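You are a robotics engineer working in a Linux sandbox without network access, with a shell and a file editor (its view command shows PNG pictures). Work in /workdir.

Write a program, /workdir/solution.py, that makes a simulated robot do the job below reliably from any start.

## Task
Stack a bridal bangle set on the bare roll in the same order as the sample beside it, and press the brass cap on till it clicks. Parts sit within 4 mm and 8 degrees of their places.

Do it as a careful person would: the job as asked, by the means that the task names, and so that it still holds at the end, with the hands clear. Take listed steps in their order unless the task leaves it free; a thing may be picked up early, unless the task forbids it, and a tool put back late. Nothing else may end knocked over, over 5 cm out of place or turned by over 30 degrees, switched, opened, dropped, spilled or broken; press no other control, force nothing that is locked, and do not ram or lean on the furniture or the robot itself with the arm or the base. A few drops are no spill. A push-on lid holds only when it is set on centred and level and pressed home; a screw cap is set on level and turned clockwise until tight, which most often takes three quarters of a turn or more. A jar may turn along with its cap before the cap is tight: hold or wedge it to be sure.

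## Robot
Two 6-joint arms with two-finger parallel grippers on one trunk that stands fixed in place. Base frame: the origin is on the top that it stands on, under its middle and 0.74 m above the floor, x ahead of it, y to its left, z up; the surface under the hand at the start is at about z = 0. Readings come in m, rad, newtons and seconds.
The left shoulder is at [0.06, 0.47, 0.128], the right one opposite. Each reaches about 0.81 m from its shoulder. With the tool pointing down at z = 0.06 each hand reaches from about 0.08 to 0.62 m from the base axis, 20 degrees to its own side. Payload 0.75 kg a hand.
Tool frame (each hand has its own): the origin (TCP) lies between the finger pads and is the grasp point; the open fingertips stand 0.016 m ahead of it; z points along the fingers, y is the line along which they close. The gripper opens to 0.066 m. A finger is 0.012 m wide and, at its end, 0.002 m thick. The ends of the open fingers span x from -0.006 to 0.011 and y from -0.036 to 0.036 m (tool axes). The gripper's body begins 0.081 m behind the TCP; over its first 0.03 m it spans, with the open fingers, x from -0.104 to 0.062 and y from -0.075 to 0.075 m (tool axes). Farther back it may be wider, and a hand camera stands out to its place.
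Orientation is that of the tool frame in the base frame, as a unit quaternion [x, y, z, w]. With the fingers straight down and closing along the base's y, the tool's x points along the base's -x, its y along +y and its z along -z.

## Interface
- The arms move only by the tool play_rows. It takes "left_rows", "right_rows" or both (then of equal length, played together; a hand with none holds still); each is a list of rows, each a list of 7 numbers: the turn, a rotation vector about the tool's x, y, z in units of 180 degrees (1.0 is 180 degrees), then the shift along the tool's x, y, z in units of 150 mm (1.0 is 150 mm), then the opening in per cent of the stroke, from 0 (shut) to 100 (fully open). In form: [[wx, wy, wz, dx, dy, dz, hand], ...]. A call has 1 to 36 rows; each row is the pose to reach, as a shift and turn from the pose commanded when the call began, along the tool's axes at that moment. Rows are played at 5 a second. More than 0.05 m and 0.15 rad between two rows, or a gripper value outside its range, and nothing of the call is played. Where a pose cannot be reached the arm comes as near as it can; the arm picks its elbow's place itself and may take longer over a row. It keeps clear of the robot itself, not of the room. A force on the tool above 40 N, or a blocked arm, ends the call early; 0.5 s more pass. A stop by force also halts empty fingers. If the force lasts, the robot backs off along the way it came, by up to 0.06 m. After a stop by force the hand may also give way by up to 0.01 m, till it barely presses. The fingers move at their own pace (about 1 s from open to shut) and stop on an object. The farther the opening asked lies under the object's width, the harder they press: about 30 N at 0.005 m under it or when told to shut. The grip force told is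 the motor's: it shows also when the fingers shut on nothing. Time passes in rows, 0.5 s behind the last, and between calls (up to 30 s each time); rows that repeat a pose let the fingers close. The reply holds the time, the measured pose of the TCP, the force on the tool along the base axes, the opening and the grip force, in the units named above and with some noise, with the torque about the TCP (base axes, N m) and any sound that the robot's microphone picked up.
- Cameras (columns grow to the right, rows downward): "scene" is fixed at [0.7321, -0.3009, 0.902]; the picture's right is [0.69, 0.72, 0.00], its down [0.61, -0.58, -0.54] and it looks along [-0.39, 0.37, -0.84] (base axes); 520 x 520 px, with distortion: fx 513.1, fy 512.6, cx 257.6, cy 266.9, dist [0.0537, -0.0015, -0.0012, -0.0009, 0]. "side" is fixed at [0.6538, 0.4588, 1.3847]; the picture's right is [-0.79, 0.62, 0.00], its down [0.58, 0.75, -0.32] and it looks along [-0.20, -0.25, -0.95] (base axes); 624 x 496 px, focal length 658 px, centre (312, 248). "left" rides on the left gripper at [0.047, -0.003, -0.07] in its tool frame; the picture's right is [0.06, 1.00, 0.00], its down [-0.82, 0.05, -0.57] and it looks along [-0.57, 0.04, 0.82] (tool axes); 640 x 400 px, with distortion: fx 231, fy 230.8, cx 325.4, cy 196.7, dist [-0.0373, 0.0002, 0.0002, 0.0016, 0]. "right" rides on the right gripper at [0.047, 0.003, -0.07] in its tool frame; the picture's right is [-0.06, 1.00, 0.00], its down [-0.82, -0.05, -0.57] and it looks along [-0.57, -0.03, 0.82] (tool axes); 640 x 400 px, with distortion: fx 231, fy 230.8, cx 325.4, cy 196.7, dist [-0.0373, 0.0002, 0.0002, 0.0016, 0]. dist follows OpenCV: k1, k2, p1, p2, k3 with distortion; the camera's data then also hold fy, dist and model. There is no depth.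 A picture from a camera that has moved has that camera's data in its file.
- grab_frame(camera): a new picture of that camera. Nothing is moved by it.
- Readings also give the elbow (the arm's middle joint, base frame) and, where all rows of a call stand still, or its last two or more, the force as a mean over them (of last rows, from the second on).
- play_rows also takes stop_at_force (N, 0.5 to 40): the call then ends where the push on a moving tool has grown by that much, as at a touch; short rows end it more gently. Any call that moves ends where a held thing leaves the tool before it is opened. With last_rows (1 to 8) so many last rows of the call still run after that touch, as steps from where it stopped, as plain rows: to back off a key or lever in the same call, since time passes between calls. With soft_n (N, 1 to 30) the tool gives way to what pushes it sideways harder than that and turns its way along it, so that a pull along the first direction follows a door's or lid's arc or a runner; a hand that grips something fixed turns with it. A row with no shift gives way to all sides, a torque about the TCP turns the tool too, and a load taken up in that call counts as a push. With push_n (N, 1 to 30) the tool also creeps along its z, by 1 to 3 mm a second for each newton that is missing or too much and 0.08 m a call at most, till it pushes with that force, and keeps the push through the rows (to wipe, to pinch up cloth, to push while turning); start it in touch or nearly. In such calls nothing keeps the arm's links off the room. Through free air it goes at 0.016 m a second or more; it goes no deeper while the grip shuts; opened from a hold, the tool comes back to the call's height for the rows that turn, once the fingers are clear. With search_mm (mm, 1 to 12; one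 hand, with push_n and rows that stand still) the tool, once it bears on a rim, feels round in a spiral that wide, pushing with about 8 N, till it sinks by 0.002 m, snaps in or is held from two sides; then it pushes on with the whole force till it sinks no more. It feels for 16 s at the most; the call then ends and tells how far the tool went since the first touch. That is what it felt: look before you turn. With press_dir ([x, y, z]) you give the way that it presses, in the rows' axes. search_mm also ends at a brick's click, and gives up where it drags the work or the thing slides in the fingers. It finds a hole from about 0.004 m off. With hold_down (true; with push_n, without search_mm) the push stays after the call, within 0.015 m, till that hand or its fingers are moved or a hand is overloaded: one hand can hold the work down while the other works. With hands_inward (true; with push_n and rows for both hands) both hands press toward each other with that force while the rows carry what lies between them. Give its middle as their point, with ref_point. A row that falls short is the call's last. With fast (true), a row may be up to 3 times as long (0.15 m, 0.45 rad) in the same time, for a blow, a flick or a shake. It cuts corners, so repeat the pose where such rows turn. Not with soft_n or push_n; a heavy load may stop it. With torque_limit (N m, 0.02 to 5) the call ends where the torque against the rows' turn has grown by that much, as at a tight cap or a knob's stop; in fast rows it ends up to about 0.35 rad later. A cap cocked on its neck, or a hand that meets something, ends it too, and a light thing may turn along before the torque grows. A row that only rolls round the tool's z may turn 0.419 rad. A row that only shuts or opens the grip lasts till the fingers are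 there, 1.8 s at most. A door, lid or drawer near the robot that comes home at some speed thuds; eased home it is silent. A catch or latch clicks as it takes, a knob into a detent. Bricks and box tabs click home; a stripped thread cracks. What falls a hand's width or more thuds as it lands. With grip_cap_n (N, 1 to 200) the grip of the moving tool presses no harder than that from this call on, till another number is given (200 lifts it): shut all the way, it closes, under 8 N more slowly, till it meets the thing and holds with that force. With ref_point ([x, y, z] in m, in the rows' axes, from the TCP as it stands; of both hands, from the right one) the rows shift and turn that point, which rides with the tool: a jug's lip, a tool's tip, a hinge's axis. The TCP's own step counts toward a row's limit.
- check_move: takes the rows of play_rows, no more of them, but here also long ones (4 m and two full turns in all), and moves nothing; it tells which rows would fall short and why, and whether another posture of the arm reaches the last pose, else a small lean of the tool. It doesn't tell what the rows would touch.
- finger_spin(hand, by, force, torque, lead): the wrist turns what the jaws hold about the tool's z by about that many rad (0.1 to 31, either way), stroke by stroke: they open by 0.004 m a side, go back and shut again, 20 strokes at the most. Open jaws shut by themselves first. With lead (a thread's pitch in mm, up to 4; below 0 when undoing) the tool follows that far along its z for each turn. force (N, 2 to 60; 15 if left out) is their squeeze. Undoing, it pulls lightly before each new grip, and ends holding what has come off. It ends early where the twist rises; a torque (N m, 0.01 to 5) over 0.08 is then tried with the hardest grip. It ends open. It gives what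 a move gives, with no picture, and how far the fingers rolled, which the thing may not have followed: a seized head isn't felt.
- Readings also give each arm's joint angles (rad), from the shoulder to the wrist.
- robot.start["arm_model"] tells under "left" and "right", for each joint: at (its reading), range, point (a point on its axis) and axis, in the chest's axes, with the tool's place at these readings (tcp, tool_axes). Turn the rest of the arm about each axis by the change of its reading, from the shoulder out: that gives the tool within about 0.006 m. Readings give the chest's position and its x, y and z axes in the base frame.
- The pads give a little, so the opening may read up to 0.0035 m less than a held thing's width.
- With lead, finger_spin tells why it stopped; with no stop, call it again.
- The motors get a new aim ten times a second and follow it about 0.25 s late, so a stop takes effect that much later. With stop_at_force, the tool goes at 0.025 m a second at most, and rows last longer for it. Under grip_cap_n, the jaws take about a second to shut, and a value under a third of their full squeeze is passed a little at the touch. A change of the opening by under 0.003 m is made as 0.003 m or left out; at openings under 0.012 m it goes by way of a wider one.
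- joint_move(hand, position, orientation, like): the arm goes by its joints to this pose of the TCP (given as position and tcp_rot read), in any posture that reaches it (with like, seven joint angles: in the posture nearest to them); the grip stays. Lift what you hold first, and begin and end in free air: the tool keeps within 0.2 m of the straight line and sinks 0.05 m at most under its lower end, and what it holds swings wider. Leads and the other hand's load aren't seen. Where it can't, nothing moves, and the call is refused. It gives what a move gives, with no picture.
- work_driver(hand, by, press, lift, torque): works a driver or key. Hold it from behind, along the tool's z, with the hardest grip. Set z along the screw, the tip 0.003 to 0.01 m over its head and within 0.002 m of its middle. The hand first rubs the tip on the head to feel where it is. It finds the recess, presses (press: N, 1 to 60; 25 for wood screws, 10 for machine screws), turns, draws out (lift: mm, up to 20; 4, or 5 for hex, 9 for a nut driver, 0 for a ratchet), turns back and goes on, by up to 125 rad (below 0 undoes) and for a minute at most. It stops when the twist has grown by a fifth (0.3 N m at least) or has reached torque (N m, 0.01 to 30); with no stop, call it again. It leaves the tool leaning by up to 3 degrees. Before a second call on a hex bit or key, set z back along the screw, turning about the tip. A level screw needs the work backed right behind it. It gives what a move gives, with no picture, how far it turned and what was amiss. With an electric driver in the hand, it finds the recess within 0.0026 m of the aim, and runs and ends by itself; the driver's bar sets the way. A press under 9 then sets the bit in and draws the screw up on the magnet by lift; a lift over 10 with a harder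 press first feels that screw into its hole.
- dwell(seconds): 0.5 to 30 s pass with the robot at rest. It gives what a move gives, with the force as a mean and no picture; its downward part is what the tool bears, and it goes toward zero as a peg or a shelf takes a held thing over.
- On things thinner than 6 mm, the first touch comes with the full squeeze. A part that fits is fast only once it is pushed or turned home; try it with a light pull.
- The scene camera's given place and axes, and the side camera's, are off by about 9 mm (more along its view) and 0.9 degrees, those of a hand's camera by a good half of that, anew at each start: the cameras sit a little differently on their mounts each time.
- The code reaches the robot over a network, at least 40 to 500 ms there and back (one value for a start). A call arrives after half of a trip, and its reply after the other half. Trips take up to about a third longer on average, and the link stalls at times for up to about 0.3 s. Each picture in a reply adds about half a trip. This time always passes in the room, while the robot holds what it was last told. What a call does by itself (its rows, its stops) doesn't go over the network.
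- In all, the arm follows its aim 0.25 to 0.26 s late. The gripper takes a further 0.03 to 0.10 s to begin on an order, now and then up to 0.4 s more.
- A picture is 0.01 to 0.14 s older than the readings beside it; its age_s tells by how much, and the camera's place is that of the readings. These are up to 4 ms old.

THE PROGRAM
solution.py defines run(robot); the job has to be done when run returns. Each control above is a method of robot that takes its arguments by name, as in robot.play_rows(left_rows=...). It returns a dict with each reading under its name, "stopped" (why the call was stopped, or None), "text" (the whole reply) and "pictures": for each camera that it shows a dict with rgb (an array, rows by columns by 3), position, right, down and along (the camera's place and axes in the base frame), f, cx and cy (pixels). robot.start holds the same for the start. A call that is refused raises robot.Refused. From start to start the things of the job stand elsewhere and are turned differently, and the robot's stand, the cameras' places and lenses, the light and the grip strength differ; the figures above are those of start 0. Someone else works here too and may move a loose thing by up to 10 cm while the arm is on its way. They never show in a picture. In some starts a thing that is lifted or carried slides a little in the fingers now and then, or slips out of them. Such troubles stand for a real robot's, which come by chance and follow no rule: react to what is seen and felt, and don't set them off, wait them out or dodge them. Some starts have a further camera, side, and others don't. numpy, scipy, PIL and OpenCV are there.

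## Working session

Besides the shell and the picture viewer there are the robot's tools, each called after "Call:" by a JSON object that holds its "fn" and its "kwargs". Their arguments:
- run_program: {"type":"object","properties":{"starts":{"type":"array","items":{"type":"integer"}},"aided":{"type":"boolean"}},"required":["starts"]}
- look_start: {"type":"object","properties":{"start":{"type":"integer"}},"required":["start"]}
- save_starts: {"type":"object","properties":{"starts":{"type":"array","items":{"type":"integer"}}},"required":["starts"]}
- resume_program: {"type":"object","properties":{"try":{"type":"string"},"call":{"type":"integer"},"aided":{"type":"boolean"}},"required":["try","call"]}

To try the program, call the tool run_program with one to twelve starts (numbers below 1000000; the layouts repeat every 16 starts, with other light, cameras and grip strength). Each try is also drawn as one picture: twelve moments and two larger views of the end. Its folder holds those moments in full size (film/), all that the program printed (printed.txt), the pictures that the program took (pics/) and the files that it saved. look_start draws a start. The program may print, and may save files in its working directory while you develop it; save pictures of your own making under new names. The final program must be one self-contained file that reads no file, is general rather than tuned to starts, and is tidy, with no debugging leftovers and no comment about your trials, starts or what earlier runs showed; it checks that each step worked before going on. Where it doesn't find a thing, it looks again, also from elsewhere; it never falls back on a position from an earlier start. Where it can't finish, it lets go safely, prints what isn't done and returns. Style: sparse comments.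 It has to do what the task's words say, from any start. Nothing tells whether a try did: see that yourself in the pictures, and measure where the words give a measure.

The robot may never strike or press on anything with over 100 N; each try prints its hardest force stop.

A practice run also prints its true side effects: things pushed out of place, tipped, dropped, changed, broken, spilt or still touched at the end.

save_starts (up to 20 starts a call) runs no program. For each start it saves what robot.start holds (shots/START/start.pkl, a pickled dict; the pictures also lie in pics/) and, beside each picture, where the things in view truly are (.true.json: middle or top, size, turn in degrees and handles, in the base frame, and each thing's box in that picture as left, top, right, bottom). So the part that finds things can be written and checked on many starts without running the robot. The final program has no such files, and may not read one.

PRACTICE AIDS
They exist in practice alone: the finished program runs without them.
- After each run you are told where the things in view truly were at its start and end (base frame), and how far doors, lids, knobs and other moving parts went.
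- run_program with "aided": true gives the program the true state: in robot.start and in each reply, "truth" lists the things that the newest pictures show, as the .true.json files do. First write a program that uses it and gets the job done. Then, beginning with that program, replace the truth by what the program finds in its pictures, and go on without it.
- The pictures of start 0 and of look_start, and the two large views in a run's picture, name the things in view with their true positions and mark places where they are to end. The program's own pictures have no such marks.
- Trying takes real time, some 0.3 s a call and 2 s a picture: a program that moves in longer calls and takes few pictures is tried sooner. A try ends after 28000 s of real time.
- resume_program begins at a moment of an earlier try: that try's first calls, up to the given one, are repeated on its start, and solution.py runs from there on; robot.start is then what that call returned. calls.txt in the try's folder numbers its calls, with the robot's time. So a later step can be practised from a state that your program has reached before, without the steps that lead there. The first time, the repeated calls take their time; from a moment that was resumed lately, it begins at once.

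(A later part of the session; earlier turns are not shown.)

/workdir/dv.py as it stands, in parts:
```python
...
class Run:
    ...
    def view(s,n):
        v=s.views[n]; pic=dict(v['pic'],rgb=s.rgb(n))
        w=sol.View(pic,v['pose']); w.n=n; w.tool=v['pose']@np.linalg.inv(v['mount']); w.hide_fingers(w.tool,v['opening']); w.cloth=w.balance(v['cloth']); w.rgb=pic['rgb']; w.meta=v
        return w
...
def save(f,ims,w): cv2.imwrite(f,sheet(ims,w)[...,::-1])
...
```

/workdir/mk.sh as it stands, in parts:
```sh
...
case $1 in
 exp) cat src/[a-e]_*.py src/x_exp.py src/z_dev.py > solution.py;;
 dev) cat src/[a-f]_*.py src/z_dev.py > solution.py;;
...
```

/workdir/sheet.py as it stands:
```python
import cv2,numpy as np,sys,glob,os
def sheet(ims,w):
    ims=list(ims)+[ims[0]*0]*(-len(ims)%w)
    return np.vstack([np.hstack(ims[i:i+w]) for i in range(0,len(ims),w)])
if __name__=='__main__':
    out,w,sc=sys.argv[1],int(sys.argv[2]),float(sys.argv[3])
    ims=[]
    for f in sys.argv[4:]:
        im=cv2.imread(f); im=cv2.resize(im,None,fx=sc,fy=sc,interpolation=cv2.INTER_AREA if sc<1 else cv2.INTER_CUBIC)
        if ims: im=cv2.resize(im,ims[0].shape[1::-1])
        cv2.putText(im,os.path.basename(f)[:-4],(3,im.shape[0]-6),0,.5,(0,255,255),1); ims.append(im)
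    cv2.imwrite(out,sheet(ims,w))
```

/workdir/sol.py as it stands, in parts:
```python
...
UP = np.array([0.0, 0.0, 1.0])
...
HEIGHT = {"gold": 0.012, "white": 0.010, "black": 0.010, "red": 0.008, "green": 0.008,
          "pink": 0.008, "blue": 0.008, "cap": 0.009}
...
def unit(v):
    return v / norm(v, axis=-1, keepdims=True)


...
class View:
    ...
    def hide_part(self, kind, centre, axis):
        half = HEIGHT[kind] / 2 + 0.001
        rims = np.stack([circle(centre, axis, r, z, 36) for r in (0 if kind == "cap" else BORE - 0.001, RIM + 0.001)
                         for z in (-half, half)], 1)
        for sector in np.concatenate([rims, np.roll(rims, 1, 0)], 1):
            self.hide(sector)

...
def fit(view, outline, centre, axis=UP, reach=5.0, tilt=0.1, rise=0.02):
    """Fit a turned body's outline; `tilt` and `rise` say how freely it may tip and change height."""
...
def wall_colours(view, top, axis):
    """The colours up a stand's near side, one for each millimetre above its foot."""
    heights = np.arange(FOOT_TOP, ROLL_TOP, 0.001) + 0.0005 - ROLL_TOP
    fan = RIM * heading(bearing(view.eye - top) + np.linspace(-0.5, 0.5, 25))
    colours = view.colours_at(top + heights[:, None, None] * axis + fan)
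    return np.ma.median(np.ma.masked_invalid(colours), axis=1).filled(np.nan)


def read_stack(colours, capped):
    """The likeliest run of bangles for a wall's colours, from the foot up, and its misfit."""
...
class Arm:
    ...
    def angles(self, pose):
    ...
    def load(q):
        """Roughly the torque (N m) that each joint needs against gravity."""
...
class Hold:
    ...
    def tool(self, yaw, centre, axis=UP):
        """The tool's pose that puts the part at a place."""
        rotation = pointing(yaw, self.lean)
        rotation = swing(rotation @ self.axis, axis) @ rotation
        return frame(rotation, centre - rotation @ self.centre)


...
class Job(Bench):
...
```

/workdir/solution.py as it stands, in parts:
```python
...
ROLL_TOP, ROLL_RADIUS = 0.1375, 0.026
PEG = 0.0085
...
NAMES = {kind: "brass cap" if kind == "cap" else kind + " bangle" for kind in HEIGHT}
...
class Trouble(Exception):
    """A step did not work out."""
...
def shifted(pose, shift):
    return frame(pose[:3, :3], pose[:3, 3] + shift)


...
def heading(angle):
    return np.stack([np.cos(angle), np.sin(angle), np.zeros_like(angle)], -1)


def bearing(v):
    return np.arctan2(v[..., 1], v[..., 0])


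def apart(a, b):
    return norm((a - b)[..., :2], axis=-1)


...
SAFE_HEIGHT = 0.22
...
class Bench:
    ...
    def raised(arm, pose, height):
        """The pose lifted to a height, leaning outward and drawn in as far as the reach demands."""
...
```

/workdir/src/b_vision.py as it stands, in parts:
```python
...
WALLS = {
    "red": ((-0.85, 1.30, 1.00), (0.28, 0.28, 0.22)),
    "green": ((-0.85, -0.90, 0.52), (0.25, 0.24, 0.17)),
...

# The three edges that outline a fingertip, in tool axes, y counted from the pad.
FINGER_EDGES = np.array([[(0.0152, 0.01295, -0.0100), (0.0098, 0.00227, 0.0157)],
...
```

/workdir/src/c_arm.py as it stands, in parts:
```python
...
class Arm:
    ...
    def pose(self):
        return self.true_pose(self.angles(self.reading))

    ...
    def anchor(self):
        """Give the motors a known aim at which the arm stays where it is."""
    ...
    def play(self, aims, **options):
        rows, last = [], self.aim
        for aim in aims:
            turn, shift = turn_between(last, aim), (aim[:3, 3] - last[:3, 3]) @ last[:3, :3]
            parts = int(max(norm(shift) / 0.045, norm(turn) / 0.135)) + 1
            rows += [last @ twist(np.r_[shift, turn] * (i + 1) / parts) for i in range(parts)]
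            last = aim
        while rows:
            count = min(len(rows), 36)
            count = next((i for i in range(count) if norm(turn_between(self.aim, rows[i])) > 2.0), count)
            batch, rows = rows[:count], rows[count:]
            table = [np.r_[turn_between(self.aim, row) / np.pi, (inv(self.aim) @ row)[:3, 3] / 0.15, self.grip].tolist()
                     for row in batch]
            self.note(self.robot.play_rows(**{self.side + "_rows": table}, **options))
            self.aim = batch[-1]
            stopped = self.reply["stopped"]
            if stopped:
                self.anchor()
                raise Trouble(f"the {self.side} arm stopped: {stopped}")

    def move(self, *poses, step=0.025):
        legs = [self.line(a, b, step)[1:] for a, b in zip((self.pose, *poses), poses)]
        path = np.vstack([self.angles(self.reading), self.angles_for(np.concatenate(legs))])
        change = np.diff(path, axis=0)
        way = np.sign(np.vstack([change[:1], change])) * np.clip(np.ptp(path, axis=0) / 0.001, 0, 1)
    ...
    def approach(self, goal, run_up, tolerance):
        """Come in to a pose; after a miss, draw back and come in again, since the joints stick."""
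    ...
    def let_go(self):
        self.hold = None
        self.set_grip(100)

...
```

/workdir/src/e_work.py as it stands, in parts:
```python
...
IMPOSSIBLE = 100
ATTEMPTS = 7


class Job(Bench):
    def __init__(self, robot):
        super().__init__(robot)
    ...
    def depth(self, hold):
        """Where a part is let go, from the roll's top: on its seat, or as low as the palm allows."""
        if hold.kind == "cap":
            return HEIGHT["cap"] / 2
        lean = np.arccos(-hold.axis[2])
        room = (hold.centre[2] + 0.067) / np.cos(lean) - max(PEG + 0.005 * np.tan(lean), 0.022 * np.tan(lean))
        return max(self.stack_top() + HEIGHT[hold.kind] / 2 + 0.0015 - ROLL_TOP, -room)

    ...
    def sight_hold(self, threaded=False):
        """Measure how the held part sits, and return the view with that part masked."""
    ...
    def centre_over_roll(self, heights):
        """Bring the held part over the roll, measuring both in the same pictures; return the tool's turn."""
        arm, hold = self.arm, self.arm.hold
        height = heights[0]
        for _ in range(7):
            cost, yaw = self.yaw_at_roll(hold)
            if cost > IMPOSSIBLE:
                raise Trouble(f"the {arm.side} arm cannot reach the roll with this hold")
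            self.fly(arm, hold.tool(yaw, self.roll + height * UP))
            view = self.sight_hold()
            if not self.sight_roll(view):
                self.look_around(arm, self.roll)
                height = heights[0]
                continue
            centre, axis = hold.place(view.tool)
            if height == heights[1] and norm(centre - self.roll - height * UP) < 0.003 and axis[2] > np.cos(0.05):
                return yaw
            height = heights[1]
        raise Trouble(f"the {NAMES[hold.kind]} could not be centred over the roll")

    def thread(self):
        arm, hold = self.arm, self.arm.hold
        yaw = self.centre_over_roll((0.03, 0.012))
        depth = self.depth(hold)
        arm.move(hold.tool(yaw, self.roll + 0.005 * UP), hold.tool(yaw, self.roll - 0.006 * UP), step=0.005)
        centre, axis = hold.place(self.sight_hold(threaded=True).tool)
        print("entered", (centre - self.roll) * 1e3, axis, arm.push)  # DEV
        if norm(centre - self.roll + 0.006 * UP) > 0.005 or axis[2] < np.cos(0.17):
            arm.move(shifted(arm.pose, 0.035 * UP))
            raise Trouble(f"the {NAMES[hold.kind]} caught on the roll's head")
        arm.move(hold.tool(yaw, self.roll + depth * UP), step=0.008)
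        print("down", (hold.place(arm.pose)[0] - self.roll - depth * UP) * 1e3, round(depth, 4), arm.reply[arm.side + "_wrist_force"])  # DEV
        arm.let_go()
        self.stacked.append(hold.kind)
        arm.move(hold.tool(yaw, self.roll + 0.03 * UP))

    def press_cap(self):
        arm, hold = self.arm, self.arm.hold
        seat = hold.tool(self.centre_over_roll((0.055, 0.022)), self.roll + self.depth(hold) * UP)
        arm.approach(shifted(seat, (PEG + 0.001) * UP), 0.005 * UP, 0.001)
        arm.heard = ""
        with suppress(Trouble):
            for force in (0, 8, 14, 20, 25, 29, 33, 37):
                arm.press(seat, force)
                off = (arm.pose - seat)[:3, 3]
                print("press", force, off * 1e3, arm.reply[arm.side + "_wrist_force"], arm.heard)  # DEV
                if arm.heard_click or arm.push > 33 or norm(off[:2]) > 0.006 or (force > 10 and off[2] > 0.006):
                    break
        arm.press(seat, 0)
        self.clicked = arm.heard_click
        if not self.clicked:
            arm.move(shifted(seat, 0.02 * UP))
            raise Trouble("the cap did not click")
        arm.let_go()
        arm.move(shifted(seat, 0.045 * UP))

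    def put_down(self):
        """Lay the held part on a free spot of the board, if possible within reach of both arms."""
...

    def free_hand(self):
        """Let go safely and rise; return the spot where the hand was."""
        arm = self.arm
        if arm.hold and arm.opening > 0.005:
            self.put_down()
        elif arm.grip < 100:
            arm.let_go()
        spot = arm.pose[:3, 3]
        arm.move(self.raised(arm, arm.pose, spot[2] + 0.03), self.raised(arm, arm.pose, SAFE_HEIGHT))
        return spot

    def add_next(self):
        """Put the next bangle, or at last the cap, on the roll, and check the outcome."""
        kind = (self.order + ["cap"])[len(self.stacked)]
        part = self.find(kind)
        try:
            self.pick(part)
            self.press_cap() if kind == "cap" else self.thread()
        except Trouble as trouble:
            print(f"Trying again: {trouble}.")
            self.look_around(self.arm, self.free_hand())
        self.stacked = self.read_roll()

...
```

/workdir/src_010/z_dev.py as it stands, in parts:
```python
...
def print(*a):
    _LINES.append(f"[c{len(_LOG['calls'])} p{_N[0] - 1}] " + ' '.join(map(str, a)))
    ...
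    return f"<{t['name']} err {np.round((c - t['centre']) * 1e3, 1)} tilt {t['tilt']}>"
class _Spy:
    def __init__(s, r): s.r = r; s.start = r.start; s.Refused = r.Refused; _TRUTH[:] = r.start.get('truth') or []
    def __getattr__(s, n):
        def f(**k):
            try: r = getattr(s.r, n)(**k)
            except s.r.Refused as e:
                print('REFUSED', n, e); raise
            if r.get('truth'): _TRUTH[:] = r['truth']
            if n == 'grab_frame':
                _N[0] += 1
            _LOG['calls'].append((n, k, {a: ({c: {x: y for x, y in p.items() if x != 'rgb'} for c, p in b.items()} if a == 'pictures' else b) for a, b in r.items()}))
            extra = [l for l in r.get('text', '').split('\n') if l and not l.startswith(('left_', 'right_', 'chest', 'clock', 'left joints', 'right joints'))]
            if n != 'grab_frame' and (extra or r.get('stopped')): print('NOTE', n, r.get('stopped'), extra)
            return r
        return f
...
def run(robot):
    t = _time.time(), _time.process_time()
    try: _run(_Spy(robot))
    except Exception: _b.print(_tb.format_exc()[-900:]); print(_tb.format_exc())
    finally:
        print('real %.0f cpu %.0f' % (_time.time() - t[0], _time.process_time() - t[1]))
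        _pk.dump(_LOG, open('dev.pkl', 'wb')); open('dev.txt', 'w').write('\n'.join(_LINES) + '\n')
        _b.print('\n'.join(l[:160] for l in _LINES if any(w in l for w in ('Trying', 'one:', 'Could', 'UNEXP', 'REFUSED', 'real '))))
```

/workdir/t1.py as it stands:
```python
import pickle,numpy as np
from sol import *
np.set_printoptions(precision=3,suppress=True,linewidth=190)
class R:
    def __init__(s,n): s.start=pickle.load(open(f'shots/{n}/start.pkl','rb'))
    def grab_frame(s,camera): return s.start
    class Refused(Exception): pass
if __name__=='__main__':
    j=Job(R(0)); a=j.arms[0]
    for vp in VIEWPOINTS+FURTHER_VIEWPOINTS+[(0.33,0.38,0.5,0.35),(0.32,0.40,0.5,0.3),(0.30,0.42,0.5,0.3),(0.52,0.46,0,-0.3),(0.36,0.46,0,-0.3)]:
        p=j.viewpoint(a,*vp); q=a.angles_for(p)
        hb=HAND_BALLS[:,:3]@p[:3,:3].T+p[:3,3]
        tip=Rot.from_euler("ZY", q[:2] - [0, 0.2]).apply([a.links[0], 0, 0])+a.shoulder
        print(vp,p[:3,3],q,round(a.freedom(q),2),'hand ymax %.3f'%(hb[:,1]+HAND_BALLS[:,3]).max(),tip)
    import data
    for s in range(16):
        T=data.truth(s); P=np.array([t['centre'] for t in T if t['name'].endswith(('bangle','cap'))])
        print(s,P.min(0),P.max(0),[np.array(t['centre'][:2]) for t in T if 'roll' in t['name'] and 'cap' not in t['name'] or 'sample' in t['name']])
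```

```bash
cd /workdir && cat > t9.py <<'E'
from dv import *
from sol import *
np.set_printoptions(formatter={'float':lambda x:'%5.2f'%x})
O={(o['run'],o['n']):o for o in pickle.load(open('t7.pkl','rb'))}
VAR=[(.026,.0217,-.006),(.0257,.0217,-.006),(.0257,.0213,-.006),(.0255,.0213,-.006),(.0255,.0213,-.005),(.0253,.0213,-.005),(.0255,.0213,-.004),(.025,.021,-.004)]
res=[]
for d in sorted(glob.glob('runs/011_*')):
    r=Run(d[5:]); F=r.log['fits']
    for i,f in enumerate(F):
        if (d[5:],f['n']) in O:
            g=[g for g in F[:i] if g['tag']=='sight_roll'][-1]; ref=g['r'][0]; kind=f['what'][1][0]
            h=[h for h in F[:i] if h['n']==g['n'] and h['tag']=='sight_hold'][0]
            w=r.view(g['n']); w.hide_part(kind,*h['r'][:2])
            ex=unit(np.cross(w.tool[:3,1],-UP)); ey=np.cross(-UP,ex); B=np.array([ex,ey,UP]); row=[]
            for R,r0,hz in VAR:
                P=list(g['what'][1][0]); P[-2]=[(R,P[-2][0][1]),(R,hz),(r0,0)]
                x=fit(w,partial(turned_outline,P),ref,tilt=.0005,rise=.003,reach=4); row.append([*(B@(x.centre-ref))*1e3,x.centre[2]*1e3,x.quality,O[d[5:],f['n']]['off'][0]*1e3,np.degrees(O[d[5:],f['n']]['tilt'][0]),P[-2][0][1]])
            res.append(row)
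res=np.array(res); np.save('t9.npy',res)
for k,v in enumerate(VAR):
    x=res[:,k,5]-res[:,k,0]; T=res[:,k,6]; i=np.argsort(x)
    print(v,res[:,k,:5].mean(0),'zsd %.2f'%res[:,k,3].std(),'%.2f'%np.corrcoef(x,T)[0,1],[(round(float(x[j].mean()),1),round(float(T[j].mean()),1)) for j in np.array_split(i,6)])
for lev in np.unique(res[:,0,7].round(4)):
    m=abs(res[:,0,7]-lev)<1e-4; print(lev,res[m,0,3:7].mean(0),res[m,3,:5].mean(0))
E
python3 t9.py
```

```text
(0.026, 0.0217, -0.006) [-0.02  0.00 -0.04 136.35  0.83] zsd 0.94 0.29 [(-1.0, -2.9), (-0.4, -1.1), (-0.1, -0.8), (0.2, -1.1), (0.5, -0.9), (1.1, -0.7)]
(0.0257, 0.0217, -0.006) [ 0.30  0.01  0.31 136.70  0.82] zsd 0.95 0.21 [(-1.4, -2.5), (-0.7, -0.8), (-0.4, -0.9), (-0.1, -1.0), (0.2, -1.6), (0.8, -0.8)]
(0.0257, 0.0213, -0.006) [ 0.38  0.01  0.62 137.01  0.82] zsd 0.96 0.20 [(-1.5, -2.1), (-0.8, -1.2), (-0.5, -1.2), (-0.2, -0.9), (0.2, -1.4), (0.7, -0.7)]
(0.0255, 0.0213, -0.006) [ 0.59  0.02  0.85 137.24  0.80] zsd 1.02 0.14 [(-1.8, -2.1), (-1.1, -1.1), (-0.7, -0.9), (-0.3, -1.5), (-0.0, -0.7), (0.6, -1.2)]
(0.0255, 0.0213, -0.005) [ 0.40  0.01  0.49 136.88  0.81] zsd 1.04 0.17 [(-1.6, -2.4), (-0.9, -0.9), (-0.5, -1.1), (-0.1, -1.3), (0.2, -0.7), (0.8, -1.2)]
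(0.0253, 0.0213, -0.005) [ 0.64  0.02  0.78 137.17  0.79] zsd 1.07 0.12 [(-2.0, -2.0), (-1.2, -0.9), (-0.7, -1.1), (-0.3, -1.2), (0.0, -1.1), (0.6, -1.2)]
(0.0255, 0.0213, -0.004) [ 0.25  0.01 -0.04 136.35  0.78] zsd 1.24 0.16 [(-1.6, -1.9), (-0.8, -1.4), (-0.4, -1.1), (0.0, -1.2), (0.4, -1.1), (1.0, -0.8)]
(0.025, 0.021, -0.004) [ 0.73  0.02  0.77 137.16  0.76] zsd 1.30 0.08 [(-2.5, -1.7), (-1.5, -1.0), (-0.9, -1.5), (-0.2, -1.4), (0.2, -1.4), (0.8, -0.5)]
-0.1145 [136.11  0.97  0.16 -0.71] [ 0.67 -0.02  0.97 137.13  0.94]
-0.1025 [136.24  0.84  0.14 -1.94] [ 0.38 -0.03  0.68 136.98  0.78]
-0.0945 [136.27  0.83  0.17 -2.42] [ 0.50 -0.01  0.80 137.18  0.79]
-0.0845 [136.26  0.85  0.07 -1.66] [ 0.88  0.04  1.08 137.29  0.81]
-0.0765 [136.11  0.82 -0.22 -2.07] [ 0.55 -0.01  0.90 137.12  0.79]
-0.0685 [136.30  0.77  0.02 -0.64] [ 0.23  0.07  0.58 136.98  0.74]
-0.0585 [136.38  0.88 -0.02 -1.21] [ 0.90  0.03  1.06 137.46  0.84]
-0.0485 [136.05  0.81  0.08 -1.35] [ 0.45  0.03  0.69 136.83  0.78]
-0.0405 [136.44  0.79  0.04 -0.83] [ 0.72 -0.02  0.96 137.37  0.78]
-0.0325 [136.69  0.79  0.20 -1.35] [ 0.79  0.07  0.93 137.60  0.77]
-0.0225 [137.06  0.81 -0.55 -0.48] [ 0.88  0.05  1.07 138.12  0.76]
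-0.0145 [136.36  0.82  0.23 -0.40] [ 0.12 -0.01  0.43 136.82  0.80]
```

```bash
cd /workdir && cat > t10.py <<'E'
from dv import *
from sol import *
np.set_printoptions(formatter={'float':lambda x:'%5.1f'%x})
from t1 import R
j=Job(R(0)); A={a.side:a for a in j.arms}; rows=[]
for d in sorted(glob.glob('runs/011_*')):
    r=Run(d[5:])
    for tag,side,c,p0,g,p,dq,eq,trim in r.log['moves']:
        dz=(g-p0)[2,3]
        if tag=='thread' and -.026<dz<-.012 and g[2,3]>.13:
            q=A[side].angles(g); rows.append((q[2],d[5:],side[0],c,(p-g)[:3,3]*1e3,dq[1:3]*1e3,eq[[1,2,4]]*1e3,len(r.log['calls'][c-1][1].get(side+'_rows',[]))))
rows.sort(key=lambda x:x[0])
for x in rows[:28]: print('%.2f'%x[0],*x[1:])
for ch in np.array_split(np.arange(len(rows)),8):
    print('%.2f'%np.mean([rows[i][0] for i in ch]),np.mean([rows[i][4] for i in ch],0),np.std([rows[i][4] for i in ch],0),np.mean([rows[i][6] for i in ch],0),np.std([rows[i][6] for i in ch],0))
E
python3 t10.py
```

```text
0.69 011_start14 r 270 [ 0.116  0.271 -1.102] [-6.708 70.986] [-2.725  1.529 -0.153] 7
0.74 011_start3 r 264 [-0.746  0.324 -1.954] [-0.958 56.425] [-0.523 -5.525  5.882] 7
0.75 011_start8 r 260 [-1.022 -1.906 -0.444] [ 6.968 53.246] [  8.207 -15.313   4.495] 8
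0.76 011_start3 r 283 [-0.198  0.154 -1.482] [-7.95  69.297] [-2.129 -0.487  0.671] 7
0.77 011_start4 r 201 [-0.377 -0.553  5.302] [ 5.475 51.254] [ 7.73   3.397 -5.858] 7
0.77 011_start4 r 129 [-0.04  -0.192  1.706] [-0.861 70.251] [ 3.234 -0.348 -0.298] 8
0.77 011_start4 r 287 [-0.699 -0.375  1.237] [-0.714 57.387] [ 0.33   3.995 -7.184] 7
0.78 011_start4 r 268 [ 0.418 -0.192  3.91 ] [-9.431 75.83 ] [ 8.144 -2.554  3.496] 7
0.78 011_start9 r 198 [-0.046 -0.743 -1.309] [ 1.695 57.114] [-1.954  0.591 -4.509] 7
0.79 011_start9 r 278 [0.255 0.9   3.109] [ 4.235 61.169] [ -3.452  16.162 -11.835] 8
0.80 011_start12 r 276 [-0.451 -0.083 -0.485] [ 2.159 57.268] [ 3.346 -8.589  8.265] 7
0.80 011_start9 r 136 [-0.243  0.639  3.261] [ 0.887 61.533] [-0.131 10.529 -8.285] 8
0.80 011_start13 r 149 [-0.44   0.044  0.421] [ 7.643 48.647] [ 4.534 -8.036  8.445] 7
0.80 011_start12 r 295 [0.503 0.327 1.361] [-0.431 61.375] [ 1.704 -0.24   3.5  ] 7
0.81 011_start13 r 274 [-0.16   0.977  0.68 ] [-4.422 74.92 ] [-3.271  7.86  -4.19 ] 8
0.81 011_start11 r 277 [-0.961 -0.572 -1.45 ] [ 8.306 51.236] [ 2.725 -9.178  4.871] 8
0.81 011_start11 r 237 [ 0.232 -0.108  0.74 ] [-5.992 74.87 ] [-2.586  7.786 -8.444] 8
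0.82 011_start11 r 168 [-0.358 -1.507 -6.   ] [-2.044 66.955] [  1.46  -21.233  14.751] 7
0.82 011_start9 r 259 [ 0.739 -0.043  2.017] [ 3.189 54.313] [-1.147  8.754 -7.687] 7
0.82 011_start14 r 146 [-0.695 -0.689 -0.576] [13.043 36.388] [ 3.342 -7.481  3.394] 7
0.82 011_start11 r 148 [-1.172  0.604 -2.41 ] [ 1.756 58.197] [  1.247 -10.821  11.799] 7
0.83 011_start14 r 209 [-1.175  0.533 -0.508] [ 1.086 55.06 ] [-0.717 -0.255  0.124] 7
0.83 011_start14 r 230 [0.106 0.34  2.301] [ 3.584 52.652] [ 0.533  6.121 -4.624] 7
0.83 011_start2 l 181 [ 0.958  0.15  -1.041] [10.316 45.682] [-2.529  1.046  0.237] 8
0.83 011_start11 r 129 [-0.303  0.507  0.029] [-4.284 69.35 ] [-1.854  3.431 -2.131] 7
0.83 011_start1 r 188 [0.008 0.397 0.083] [-0.61  60.142] [ 1.182 -2.212  4.205] 7
0.84 011_start2 l 307 [ 0.219 -0.06  -4.119] [-4.488 74.72 ] [-3.68  -7.028  7.852] 8
0.84 011_start14 r 289 [-0.175  1.268  0.294] [-4.029 69.075] [ 3.29  -7.997 15.301] 7
0.78 [-0.234 -0.144  0.417] [0.433 0.724 2.534] [ 1.369 -1.092  0.201] [3.8   8.971 6.928]
0.84 [-0.143  0.25  -0.358] [0.662 0.54  1.559] [-0.973  0.34   0.85 ] [2.64  7.009 6.817]
0.97 [-0.266  0.179  0.437] [0.395 0.512 3.279] [ 0.738 -0.053 -0.247] [5.    4.415 3.138]
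1.12 [-0.292  0.13   0.566] [0.33  0.483 1.136] [ 1.239 -0.095 -0.834] [2.522 5.172 5.353]
1.25 [-0.388 -0.134 -0.061] [0.605 0.521 0.627] [-0.549  0.871 -1.618] [2.574 3.705 3.877]
1.33 [-0.161 -0.135  0.126] [0.399 0.38  0.718] [-0.301  0.976 -1.169] [2.361 4.341 5.252]
1.42 [-0.138 -0.133 -0.047] [0.445 0.295 0.67 ] [-0.52   0.683 -0.783] [2.054 3.203 3.573]
1.57 [-0.062 -0.113  0.389] [0.419 0.588 1.359] [-0.073  1.635 -2.086] [2.838 3.715 3.71 ]
```

```bash
cd /workdir && cat > wall.py <<'E'
from dv import *
from sol import *
import os
np.set_printoptions(formatter={'float':lambda x:'%5.2f'%x})
ORDER="gold red white red green black black green red white red gold".split()
def collect(d):
    f=d+'/wall.pkl'
    if os.path.exists(f): return pickle.load(open(f,'rb'))
    r=Run(d[5:]); out=[]
    for l in open(d+'/dev.txt'):
        w=l.split()
        if len(w)>3 and w[2] in('stack','sample'):
            n=int(w[1][1:-1]); ft=[x for x in r.log['fits'] if x['n']==n][0]
            k=12 if w[2]=='sample' else (len(w[3])//2 if w[3][0].isalpha() else 0)
            v=r.view(n); out.append(dict(run=d[5:],n=n,k=k,capped=len(ft['what'][1][0])==2,col=wall_colours(v,ft['r'][0],UP),cloth=v.cloth,q=ft['r'][2]))
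    pickle.dump(out,open(f,'wb')); return out
def everything(): return [x for d in sorted(glob.glob('runs/0[1-9]*')) if os.path.exists(d+'/dev.pkl') for x in collect(d)]
if __name__=='__main__':
    D=everything(); P={k:[] for k in ORDER+['beige']}
    for x in D:
        z=0
        for kind in ORDER[:x['k']]:
            h=round(HEIGHT[kind]*1e3); P[kind].append(np.nanmedian(x['col'][z+2:z+h-2],0)); z+=h
        if z<100: P['beige'].append(np.nanmedian(x['col'][z+5:105],0))
    for k,v in P.items():
        v=np.array(v); print('%6s'%k,len(v),*[np.nanpercentile(v[:,i],[1,10,50,90,99]) for i in range(3)])
    R=[read_stack(x['col'],x['capped']) for x in D]
    print(np.percentile([r[1] for r in R],[0,50,90,99,100]))
    for x,r in zip(D,R):
        if r[0]!=ORDER[:x['k']] or r[1]>4.6: print(x['run'],x['n'],x['k'],''.join(k[:2] for k in r[0]),'%.2f'%r[1])
E
python3 wall.py; python3 dv.py 011_start12 3 1.5 120,0,520,400 24 108 121
```

```text
  gold 305 [-1.22 -0.87 -0.70 -0.40 -0.28] [-0.01  0.02  0.09  0.22  0.25] [ 1.07  1.21  1.37  1.60  1.71]
   red 605 [-1.09 -0.93 -0.76 -0.64 -0.54] [ 1.13  1.35  1.61  1.84  1.89] [ 0.80  0.92  1.03  1.11  1.17]
 white 302 [-0.26 -0.08  0.13  0.27  0.34] [-0.21 -0.19 -0.14 -0.11 -0.08] [ 0.17  0.22  0.27  0.31  0.38]
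 green 299 [-0.95 -0.82 -0.71 -0.63 -0.56] [-1.35 -1.27 -1.17 -0.94 -0.81] [ 0.37  0.40  0.44  0.50  0.61]
 black 301 [-0.87 -0.78 -0.66 -0.53 -0.47] [-0.26 -0.23 -0.20 -0.17 -0.13] [ 0.03  0.05  0.07  0.13  0.25]
 beige 160 [-0.53 -0.15 -0.09  0.06  0.10] [-0.05 -0.03 -0.01  0.01  0.05] [ 0.65  0.68  0.72  0.74  0.76]
[ 0.70  2.97  3.73  4.77  4.92]
011_start12 108 11 gorewhregrblblgrrewhre 4.92
011_start12 115 12 gorewhregrblblgrrewhrego 4.77
011_start12 121 12 gorewhregrblblgrrewhrego 4.81
011_start3 102 11 gorewhregrblblgrrewhre 4.64
011_start3 109 12 gorewhregrblblgrrewhrego 4.77
```

View /workdir/v/o.png

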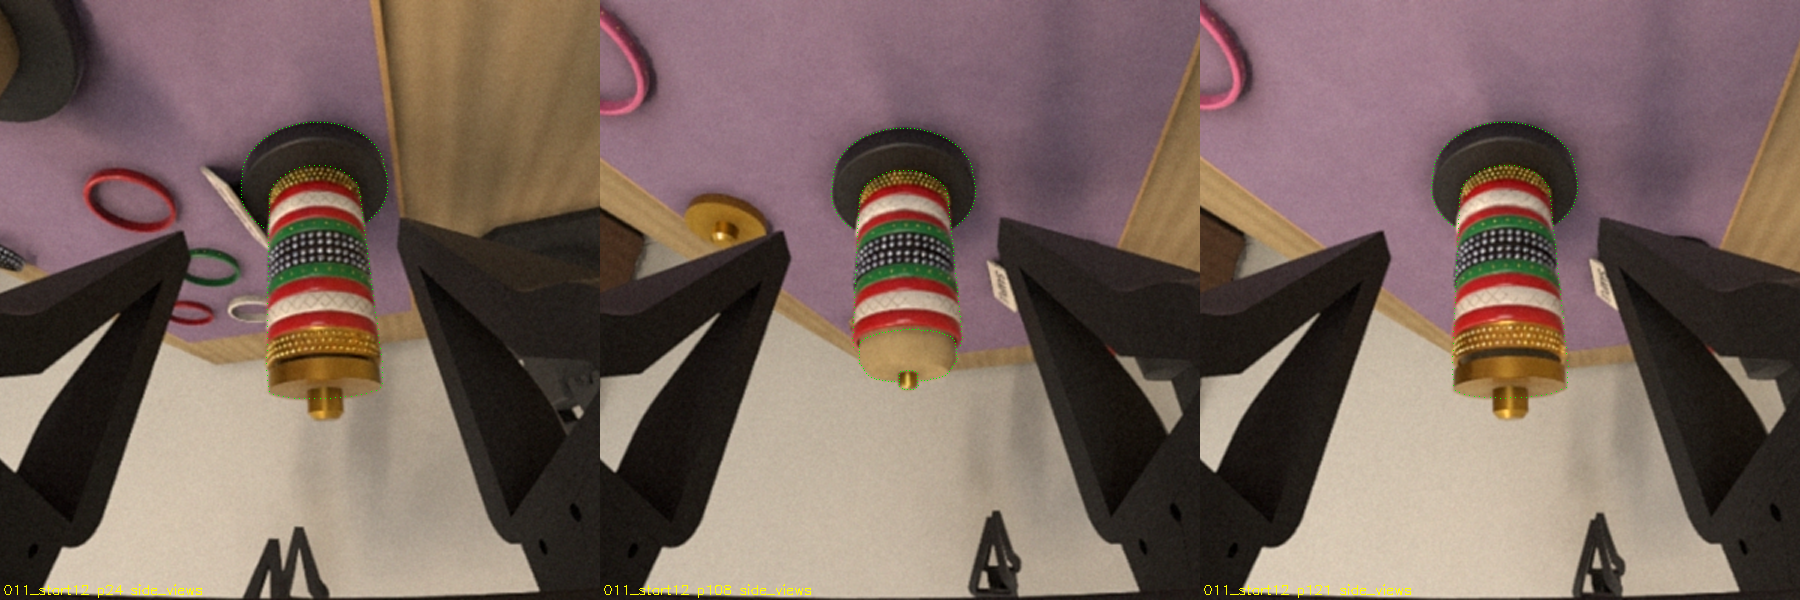

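```bash
cd /workdir && python3 - <<'E'
p='src/b_vision.py'; s=open(p).read()
a=s.index('    "red": ((-0.85, 1.30'); b=s.index('# The three edges')
s=s[:a]+'''    "red": ((-0.78, 1.55, 1.02), (0.28, 0.28, 0.20)),
    "green": ((-0.73, -1.10, 0.46), (0.25, 0.24, 0.15)),
    "gold": ((-0.70, 0.11, 1.40), (0.42, 0.13, 0.28)),
    "white": ((0.08, -0.14, 0.28), (0.22, 0.08, 0.12)),
    "black": ((-0.72, -0.19, 0.10), (0.27, 0.09, 0.14)),
    "pink": ((-0.30, 0.80, 0.25), (0.25, 0.18, 0.13)),
    "blue": ((-0.65, -0.33, -0.95), (0.28, 0.16, 0.28)),
}
BEIGE = ((-0.25, 0.01, 0.71), (0.35, 0.10, 0.13))

'''+s[b:]
open(p,'w').write(s)

p='src/c_arm.py'; s=open(p).read()
s=s.replace('''                self.anchor()
                raise Trouble(f"the {self.side} arm stopped: {stopped}")
''','''                self.anchor()
                if self.hold and "left the tool" in stopped:
                    name = NAMES[self.hold.kind]
                    self.let_go()
                    raise Trouble(f"the {name} slipped out of the fingers")
                raise Trouble(f"the {self.side} arm {stopped}")
''')
open(p,'w').write(s)

p='src/e_work.py'; s=open(p).read()
s=s.replace('''ATTEMPTS = 7
''','''ATTEMPTS = 7

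# Seen past a held part, the roll looks this much farther off than it is.
PARALLAX = 0.0009
''')
s=s.replace('''pictures; return the tool's turn."""''','''pictures; return the turn and the target."""''')
s=s.replace('''                return yaw
''','''                return yaw, self.roll - PARALLAX * heading(yaw)
''')
a=s.index('    def thread(self):'); b=s.index('        arm.approach(shifted(seat, (PEG')
s=s[:a]+'''    def thread(self):
        arm, hold = self.arm, self.arm.hold
        yaw, top = self.centre_over_roll((0.03, 0.012))
        for _ in range(4):
            arm.move(hold.tool(yaw, top + 0.005 * UP), hold.tool(yaw, top - 0.006 * UP), step=0.005)
            centre, axis = hold.place(self.sight_hold(threaded=True).tool)
            print("entered", (centre - top) * 1e3, axis, arm.push)  # DEV
            level = axis[2] > np.cos(0.06)
            if level and apart(centre, top) < 0.004 and centre[2] < top[2] - 0.002:
                break
            print("AGAIN")  # DEV
            # The bangle rises on the side where it touches the roll's head.
            top = top - (0 if level else 0.0006) * heading(bearing(axis))
            arm.move(shifted(arm.pose, (top[2] + 0.008 - centre[2]) * UP), hold.tool(yaw, top + 0.016 * UP))
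        else:
            raise Trouble(f"the {NAMES[hold.kind]} caught on the roll's head")
        arm.move(hold.tool(yaw, top + self.depth(hold) * UP), step=0.008)
        print("down", (hold.place(arm.pose)[0] - top - self.depth(hold) * UP) * 1e3, round(self.depth(hold), 4), arm.reply[arm.side + "_wrist_force"])  # DEV
        arm.let_go()
        self.stacked.append(hold.kind)
        arm.move(hold.tool(yaw, top + 0.03 * UP))

    def press_cap(self):
        arm, hold = self.arm, self.arm.hold
        yaw, top = self.centre_over_roll((0.055, 0.022))
        seat = hold.tool(yaw, top + self.depth(hold) * UP)
'''+s[b:]
a=s.index('    def free_hand(self):'); b=s.index('    def add_next(self):')
s=s[:a]+'''    def rise(self, height):
        """Go straight up, and at least far enough to leave the roll if the fingers are round it."""
        arm, place = self.arm, self.arm.pose[:3, 3]
        around = self.roll is not None and apart(place, self.roll) < 0.04
        first = max(place[2] + 0.02, (ROLL_TOP + 0.045) * around)
        arm.move(*(self.raised(arm, arm.pose, z) for z in (first, max(first, height))))

    def free_hand(self):
        """Let go safely and rise; return the spot where the hand was."""
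        arm = self.arm
        if arm.hold and arm.hold.firm:
            with suppress(Trouble):
                self.rise(0)
                self.put_down()
        if arm.grip < 100:
            arm.let_go()
        spot = arm.pose[:3, 3]
        self.rise(SAFE_HEIGHT)
        return spot

'''+s[b:]
open(p,'w').write(s)

p='src/z_dev.py'; s=open(p).read()
s=s.replace('''            try: r = getattr(s.r, n)(**k)
''','''            try: r = _chaos(s.r, k) if n == 'play_rows' and _CHAOS else getattr(s.r, n)(**k)
''')
s=s.replace('class _Spy:','''_CHAOS = 0
_RNG = []; _LEFT = [4]
def _chaos(r, k):
    if not _RNG: _RNG.append(np.random.default_rng(int(abs(r.start['pictures']['scene']['position'][0]) * 1e4) + int(_CHAOS * 1000)))
    key = next(x for x in k if x.endswith('_rows')); rows = k[key]
    arm = _sys._getframe(2).f_locals['self']
    if arm.hold and len(rows) > 3 and _sys._getframe(3).f_code.co_name == 'move':
        cap = arm.hold.kind == 'cap'
        if _LEFT[0] > -cap and _RNG[0].random() < _CHAOS * len(rows) * (5 if cap else 1):
            _LEFT[0] = -1 if cap else _LEFT[0] - 1
            i = int(_RNG[0].integers(1, len(rows)))
            out = r.play_rows(**{key: rows[:min(i, 33)] + [rows[i][:6] + [100], rows[i][:6] + [100], rows[i][:6] + [0]]})
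            print('CHAOS', arm.hold.kind, i, len(rows), out[key[:-4] + 'position'])
            return dict(out, stopped='the held thing left the tool')
    return r.play_rows(**k)
class _Spy:''')
s=s.replace("'REFUSED', 'real ')","'REFUSED', 'real ', 'CHAOS')")
open(p,'w').write(s)
s=open('mk.sh').read()
s=s.replace(" final)",""" chaos) cat src/[a-f]_*.py src/z_dev.py | sed "s/^_CHAOS = 0/_CHAOS = $2/" > solution.py;;
 final)""")
open('mk.sh','w').write(s)
E
./mk.sh dev; python3 wall.py | tail -3
```

```text
010_start5 24 12 gorewhregrblblgrrewhrego 5.03
010_start6 24 12 gorewhregrblblgrrewhrego 5.44
010_start7 24 12 gorewhregrblblgrrewhrego 4.83
```

Call:
{"fn": "run_program", "kwargs": {"starts": [10,2,13,26,20], "aided": true}}

```text
start 10: the program ran to its end; ended at 833 s after 375 calls; force stops 0; side effects: none; picture: runs/012_start10/film.png
truly, at the start (base frame, m): bare bangle roll middle [0.319, 0.147, 0.078], turned 89.0 degrees; beaded gold bangle middle [0.236, 0.017, 0.015], turned 175.0 degrees; red bangle middle [0.508, 0.539, 0.013], turned 33.0 degrees; carved white bangle middle [0.477, -0.218, 0.014], turned 38.0 degrees; red bangle middle [0.364, 0.276, 0.013], turned 89.0 degrees; green bangle middle [0.355, 0.003, 0.013], turned 167.0 degrees; studded black bangle middle [0.491, 0.288, 0.014], turned 86.0 degrees; studded black bangle middle [0.248, -0.085, 0.014], turned 142.0 degrees; green bangle middle [0.366, 0.374, 0.013], turned 89.0 degrees; red bangle middle [0.393, -0.087, 0.013], turned -6.0 degrees; carved white bangle middle [0.342, 0.517, 0.014], turned 141.0 degrees; red bangle middle [0.523, -0.088, 0.011], turned -137.0 degrees; beaded gold bangle middle [0.468, 0.395, 0.015], turned 109.0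 degrees; brass roll cap middle [0.487, 0.186, 0.021], turned -72.0 degrees; sample bangle set middle [0.247, 0.309, 0.085], turned 89.0 degrees; purple work board middle [0.349, 0.146, 0.005], turned 89.0 degrees
truly, at the end (base frame, m): bare bangle roll middle [0.319, 0.147, 0.078], turned 89.0 degrees; beaded gold bangle middle [0.32, 0.147, 0.029], turned -167.0 degrees; red bangle middle [0.319, 0.146, 0.039], turned -25.0 degrees; carved white bangle middle [0.32, 0.148, 0.109], turned 168.0 degrees; red bangle middle [0.319, 0.147, 0.057], turned 72.0 degrees; green bangle middle [0.319, 0.147, 0.065], turned 174.0 degrees; studded black bangle middle [0.319, 0.148, 0.083], turned 73.0 degrees; studded black bangle middle [0.32, 0.148, 0.073], turned 163.0 degrees; green bangle middle [0.319, 0.148, 0.092], turned -84.0 degrees; red bangle middle [0.32, 0.148, 0.1], turned 3.0 degrees; carved white bangle middle [0.319, 0.148, 0.048], turned 102.0 degrees; red bangle middle [0.318, 0.148, 0.118], turned -93.0 degrees; beaded gold bangle middle [0.318, 0.147, 0.128], turned 81.0 degrees; brass roll cap middle [0.319, 0.147, 0.15], turned -90.0 degrees; boxed cuff middle [0.235, -0.545, 0.034], turned 180.0 degrees; sample bangle set middle [0.247, 0.309, 0.085], turned 89.0 degrees
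[c187 p68] Trying again: the black bangle is not where it was.
[c230 p82] Trying again: the green bangle slipped out of the fingers.
[c374 p129] Done: the bangles match the sample, and the cap clicked home.
[c375 p129] real 718 cpu 51

start 2: the program ran to its end; ended at 706 s after 327 calls; force stops 0; side effects: none; picture: runs/012_start2/film.png
truly, at the start (base frame, m): bare bangle roll middle [0.32, -0.023, 0.078], turned 89.0 degrees; beaded gold bangle middle [0.27, -0.114, 0.015], turned -88.0 degrees; red bangle middle [0.53, 0.309, 0.013], turned -102.0 degrees; carved white bangle middle [0.511, -0.378, 0.014], turned -131.0 degrees; red bangle middle [0.365, 0.106, 0.013], turned 89.0 degrees; green bangle middle [0.359, -0.154, 0.013], turned 89.0 degrees; studded black bangle middle [0.532, 0.067, 0.012], turned -114.0 degrees; studded black bangle middle [0.277, -0.332, 0.014], turned -82.0 degrees; green bangle middle [0.361, 0.229, 0.013], turned 70.0 degrees; red bangle middle [0.357, -0.252, 0.013], turned 89.0 degrees; carved white bangle middle [0.368, 0.335, 0.014], turned 36.0 degrees; red bangle middle [0.513, -0.257, 0.013], turned -42.0 degrees; beaded gold bangle middle [0.509, 0.223, 0.015], turned -95.0 degrees; brass roll cap middle [0.442, -0.058, 0.021], turned 168.0 degrees; sample bangle set middle [0.249, 0.139, 0.085], turned 89.0 degrees; purple work board middle [0.35, -0.024, 0.005], turned 89.0 degrees
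truly, at the end (base frame, m): bare bangle roll middle [0.32, -0.023, 0.078], turned 89.0 degrees; beaded gold bangle middle [0.319, -0.023, 0.128], turned -147.0 degrees; red bangle middle [0.32, -0.022, 0.1], turned -147.0 degrees; carved white bangle middle [0.321, -0.023, 0.048], turned -82.0 degrees; red bangle middle [0.319, -0.022, 0.118], turned 66.0 degrees; green bangle middle [0.321, -0.023, 0.065], turned 102.0 degrees; studded black bangle middle [0.32, -0.023, 0.073], turned -137.0 degrees; studded black bangle middle [0.321, -0.022, 0.083], turned 26.0 degrees; green bangle middle [0.32, -0.022, 0.092], turned 92.0 degrees; red bangle middle [0.32, -0.024, 0.057], turned 113.0 degrees; carved white bangle middle [0.319, -0.023, 0.109], turned -4.0 degrees; red bangle middle [0.321, -0.023, 0.039], turned -6.0 degrees; beaded gold bangle middle [0.32, -0.024, 0.029], turned -106.0 degrees; brass roll cap middle [0.32, -0.023, 0.15], turned -145.0 degrees; blue bangle middle [0.355, -0.35, 0.013], turned 89.0 degrees; boxed cuff middle [0.235, -0.695, 0.034], turned 180.0 degrees
[c326 p116] Done: the bangles match the sample, and the cap clicked home.
[c327 p116] real 620 cpu 43

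start 13: the program ran to its end; ended at 800 s after 335 calls; force stops 0; side effects: none; picture: runs/012_start13/film.png
truly, at the start (base frame, m): bare bangle roll middle [0.312, 0.097, 0.078], turned 67.0 degrees; beaded gold bangle middle [0.257, -0.011, 0.015], turned 87.0 degrees; red bangle middle [0.501, 0.482, 0.013], turned 48.0 degrees; carved white bangle middle [0.515, -0.205, 0.011], turned -169.0 degrees; red bangle middle [0.361, 0.236, 0.013], turned 174.0 degrees; green bangle middle [0.358, -0.03, 0.013], turned 175.0 degrees; studded black bangle middle [0.453, 0.194, 0.014], turned -45.0 degrees; studded black bangle middle [0.275, -0.091, 0.014], turned -178.0 degrees; green bangle middle [0.372, 0.342, 0.013], turned 87.0 degrees; red bangle middle [0.35, -0.113, 0.013], turned 87.0 degrees; carved white bangle middle [0.351, 0.475, 0.014], turned 118.0 degrees; red bangle middle [0.515, -0.102, 0.012], turned -84.0 degrees; beaded gold bangle middle [0.527, 0.344, 0.015], turned -103.0 degrees; brass roll cap middle [0.521, 0.091, 0.02], turned -84.0 degrees; sample bangle set middle [0.252, 0.28, 0.085], turned 87.0 degrees; blue bangle middle [0.345, -0.211, 0.013], turned 87.0 degrees
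truly, at the end (base frame, m): bare bangle roll middle [0.312, 0.096, 0.078], turned 67.0 degrees; beaded gold bangle middle [0.312, 0.096, 0.128], turned 128.0 degrees; red bangle middle [0.311, 0.097, 0.039], turned -9.0 degrees; carved white bangle middle [0.313, 0.097, 0.109], turned -119.0 degrees; red bangle middle [0.312, 0.098, 0.057], turned 154.0 degrees; green bangle middle [0.312, 0.097, 0.065], turned 166.0 degrees; studded black bangle middle [0.312, 0.096, 0.073], turned -66.0 degrees; studded black bangle middle [0.312, 0.096, 0.083], turned -177.0 degrees; green bangle middle [0.313, 0.097, 0.092], turned 30.0 degrees; red bangle middle [0.313, 0.097, 0.1], turned 95.0 degrees; carved white bangle middle [0.312, 0.097, 0.048], turned 61.0 degrees; red bangle middle [0.312, 0.096, 0.118], turned -29.0 degrees; beaded gold bangle middle [0.311, 0.097, 0.029], turned -144.0 degrees; brass roll cap middle [0.312, 0.096, 0.15], turned -115.0 degrees; sample bangle set middle [0.252, 0.28, 0.085], turned 87.0 degrees; boxed cuff middle [0.235, -0.645, 0.034], turned 180.0 degrees
[c334 p116] Done: the bangles match the sample, and the cap clicked home.
[c335 p116] real 674 cpu 49

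start 26: the program ran to its end; ended at 819 s after 359 calls; force stops 0; side effects: none; picture: runs/012_start26/film.png
truly, at the start (base frame, m): bare bangle roll middle [0.319, 0.147, 0.078], turned 89.0 degrees; beaded gold bangle middle [0.236, 0.017, 0.015], turned 175.0 degrees; red bangle middle [0.508, 0.539, 0.013], turned 33.0 degrees; carved white bangle middle [0.477, -0.218, 0.014], turned 38.0 degrees; red bangle middle [0.364, 0.276, 0.013], turned 89.0 degrees; green bangle middle [0.355, 0.003, 0.013], turned 167.0 degrees; studded black bangle middle [0.491, 0.288, 0.014], turned 86.0 degrees; studded black bangle middle [0.248, -0.086, 0.014], turned 142.0 degrees; green bangle middle [0.366, 0.374, 0.013], turned 89.0 degrees; red bangle middle [0.393, -0.087, 0.013], turned -6.0 degrees; carved white bangle middle [0.342, 0.517, 0.014], turned 141.0 degrees; red bangle middle [0.523, -0.088, 0.011], turned -137.0 degrees; beaded gold bangle middle [0.469, 0.394, 0.015], turned 109.0 degrees; brass roll cap middle [0.487, 0.186, 0.021], turned -72.0 degrees; sample bangle set middle [0.247, 0.309, 0.085], turned 89.0 degrees; purple work board middle [0.349, 0.146, 0.005], turned 89.0 degrees
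truly, at the end (base frame, m): bare bangle roll middle [0.319, 0.147, 0.078], turned 89.0 degrees; beaded gold bangle middle [0.318, 0.147, 0.029], turned -167.0 degrees; red bangle middle [0.319, 0.146, 0.039], turned -20.0 degrees; carved white bangle middle [0.318, 0.147, 0.109], turned 165.0 degrees; red bangle middle [0.317, 0.146, 0.057], turned 71.0 degrees; green bangle middle [0.318, 0.147, 0.065], turned 174.0 degrees; studded black bangle middle [0.318, 0.146, 0.083], turned 55.0 degrees; studded black bangle middle [0.318, 0.146, 0.073], turned 159.0 degrees; green bangle middle [0.318, 0.146, 0.092], turned 43.0 degrees; red bangle middle [0.318, 0.147, 0.1], turned 0.0 degrees; carved white bangle middle [0.319, 0.146, 0.048], turned 95.0 degrees; red bangle middle [0.318, 0.146, 0.118], turned -91.0 degrees; beaded gold bangle middle [0.318, 0.146, 0.128], turned 67.0 degrees; brass roll cap middle [0.319, 0.147, 0.15], turned -68.0 degrees; boxed cuff middle [0.235, -0.545, 0.034], turned 180.0 degrees; sample bangle set middle [0.248, 0.309, 0.085], turned 89.0 degrees
[c322 p111] Trying again: the brass cap slipped out of the fingers.
[c358 p121] Done: the bangles match the sample, and the cap clicked home.
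[c359 p121] real 662 cpu 48

start 20: the program ran to its end; ended at 654 s after 326 calls; force stops 0; side effects: none; picture: runs/012_start20/film.png
truly, at the start (base frame, m): bare bangle roll middle [0.315, 0.029, 0.078], turned 85.0 degrees; beaded gold bangle middle [0.221, -0.073, 0.015], turned 158.0 degrees; red bangle middle [0.441, 0.418, 0.013], turned 101.0 degrees; carved white bangle middle [0.501, -0.328, 0.012], turned 117.0 degrees; red bangle middle [0.345, 0.186, 0.013], turned 89.0 degrees; green bangle middle [0.34, -0.074, 0.013], turned 89.0 degrees; studded black bangle middle [0.444, 0.224, 0.014], turned -160.0 degrees; studded black bangle middle [0.249, -0.2, 0.014], turned -169.0 degrees; green bangle middle [0.347, 0.284, 0.013], turned 89.0 degrees; red bangle middle [0.331, -0.18, 0.013], turned -89.0 degrees; carved white bangle middle [0.349, 0.382, 0.014], turned 89.0 degrees; red bangle middle [0.472, -0.159, 0.013], turned 169.0 degrees; beaded gold bangle middle [0.51, 0.312, 0.014], turned -161.0 degrees; brass roll cap middle [0.46, 0.003, 0.021], turned -91.0 degrees; sample bangle set middle [0.229, 0.219, 0.085], turned 89.0 degrees; blue bangle middle [0.335, -0.269, 0.013], turned 89.0 degrees
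truly, at the end (base frame, m): bare bangle roll middle [0.315, 0.029, 0.078], turned 85.0 degrees; beaded gold bangle middle [0.315, 0.028, 0.029], turned 171.0 degrees; red bangle middle [0.315, 0.028, 0.039], turned 47.0 degrees; carved white bangle middle [0.314, 0.029, 0.048], turned 165.0 degrees; red bangle middle [0.314, 0.029, 0.118], turned 62.0 degrees; green bangle middle [0.314, 0.028, 0.065], turned 108.0 degrees; studded black bangle middle [0.315, 0.028, 0.073], turned 173.0 degrees; studded black bangle middle [0.315, 0.028, 0.083], turned -172.0 degrees; green bangle middle [0.315, 0.028, 0.092], turned 27.0 degrees; red bangle middle [0.314, 0.028, 0.057], turned -86.0 degrees; carved white bangle middle [0.316, 0.029, 0.109], turned 42.0 degrees; red bangle middle [0.315, 0.03, 0.1], turned -177.0 degrees; beaded gold bangle middle [0.315, 0.03, 0.128], turned 158.0 degrees; brass roll cap middle [0.315, 0.029, 0.15], turned -104.0 degrees; boxed cuff middle [0.235, -0.645, 0.034], turned 180.0 degrees; blue bangle middle [0.335, -0.269, 0.013], turned 89.0 degrees
[c325 p116] Done: the bangles match the sample, and the cap clicked home.
[c326 p116] real 611 cpu 45
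```

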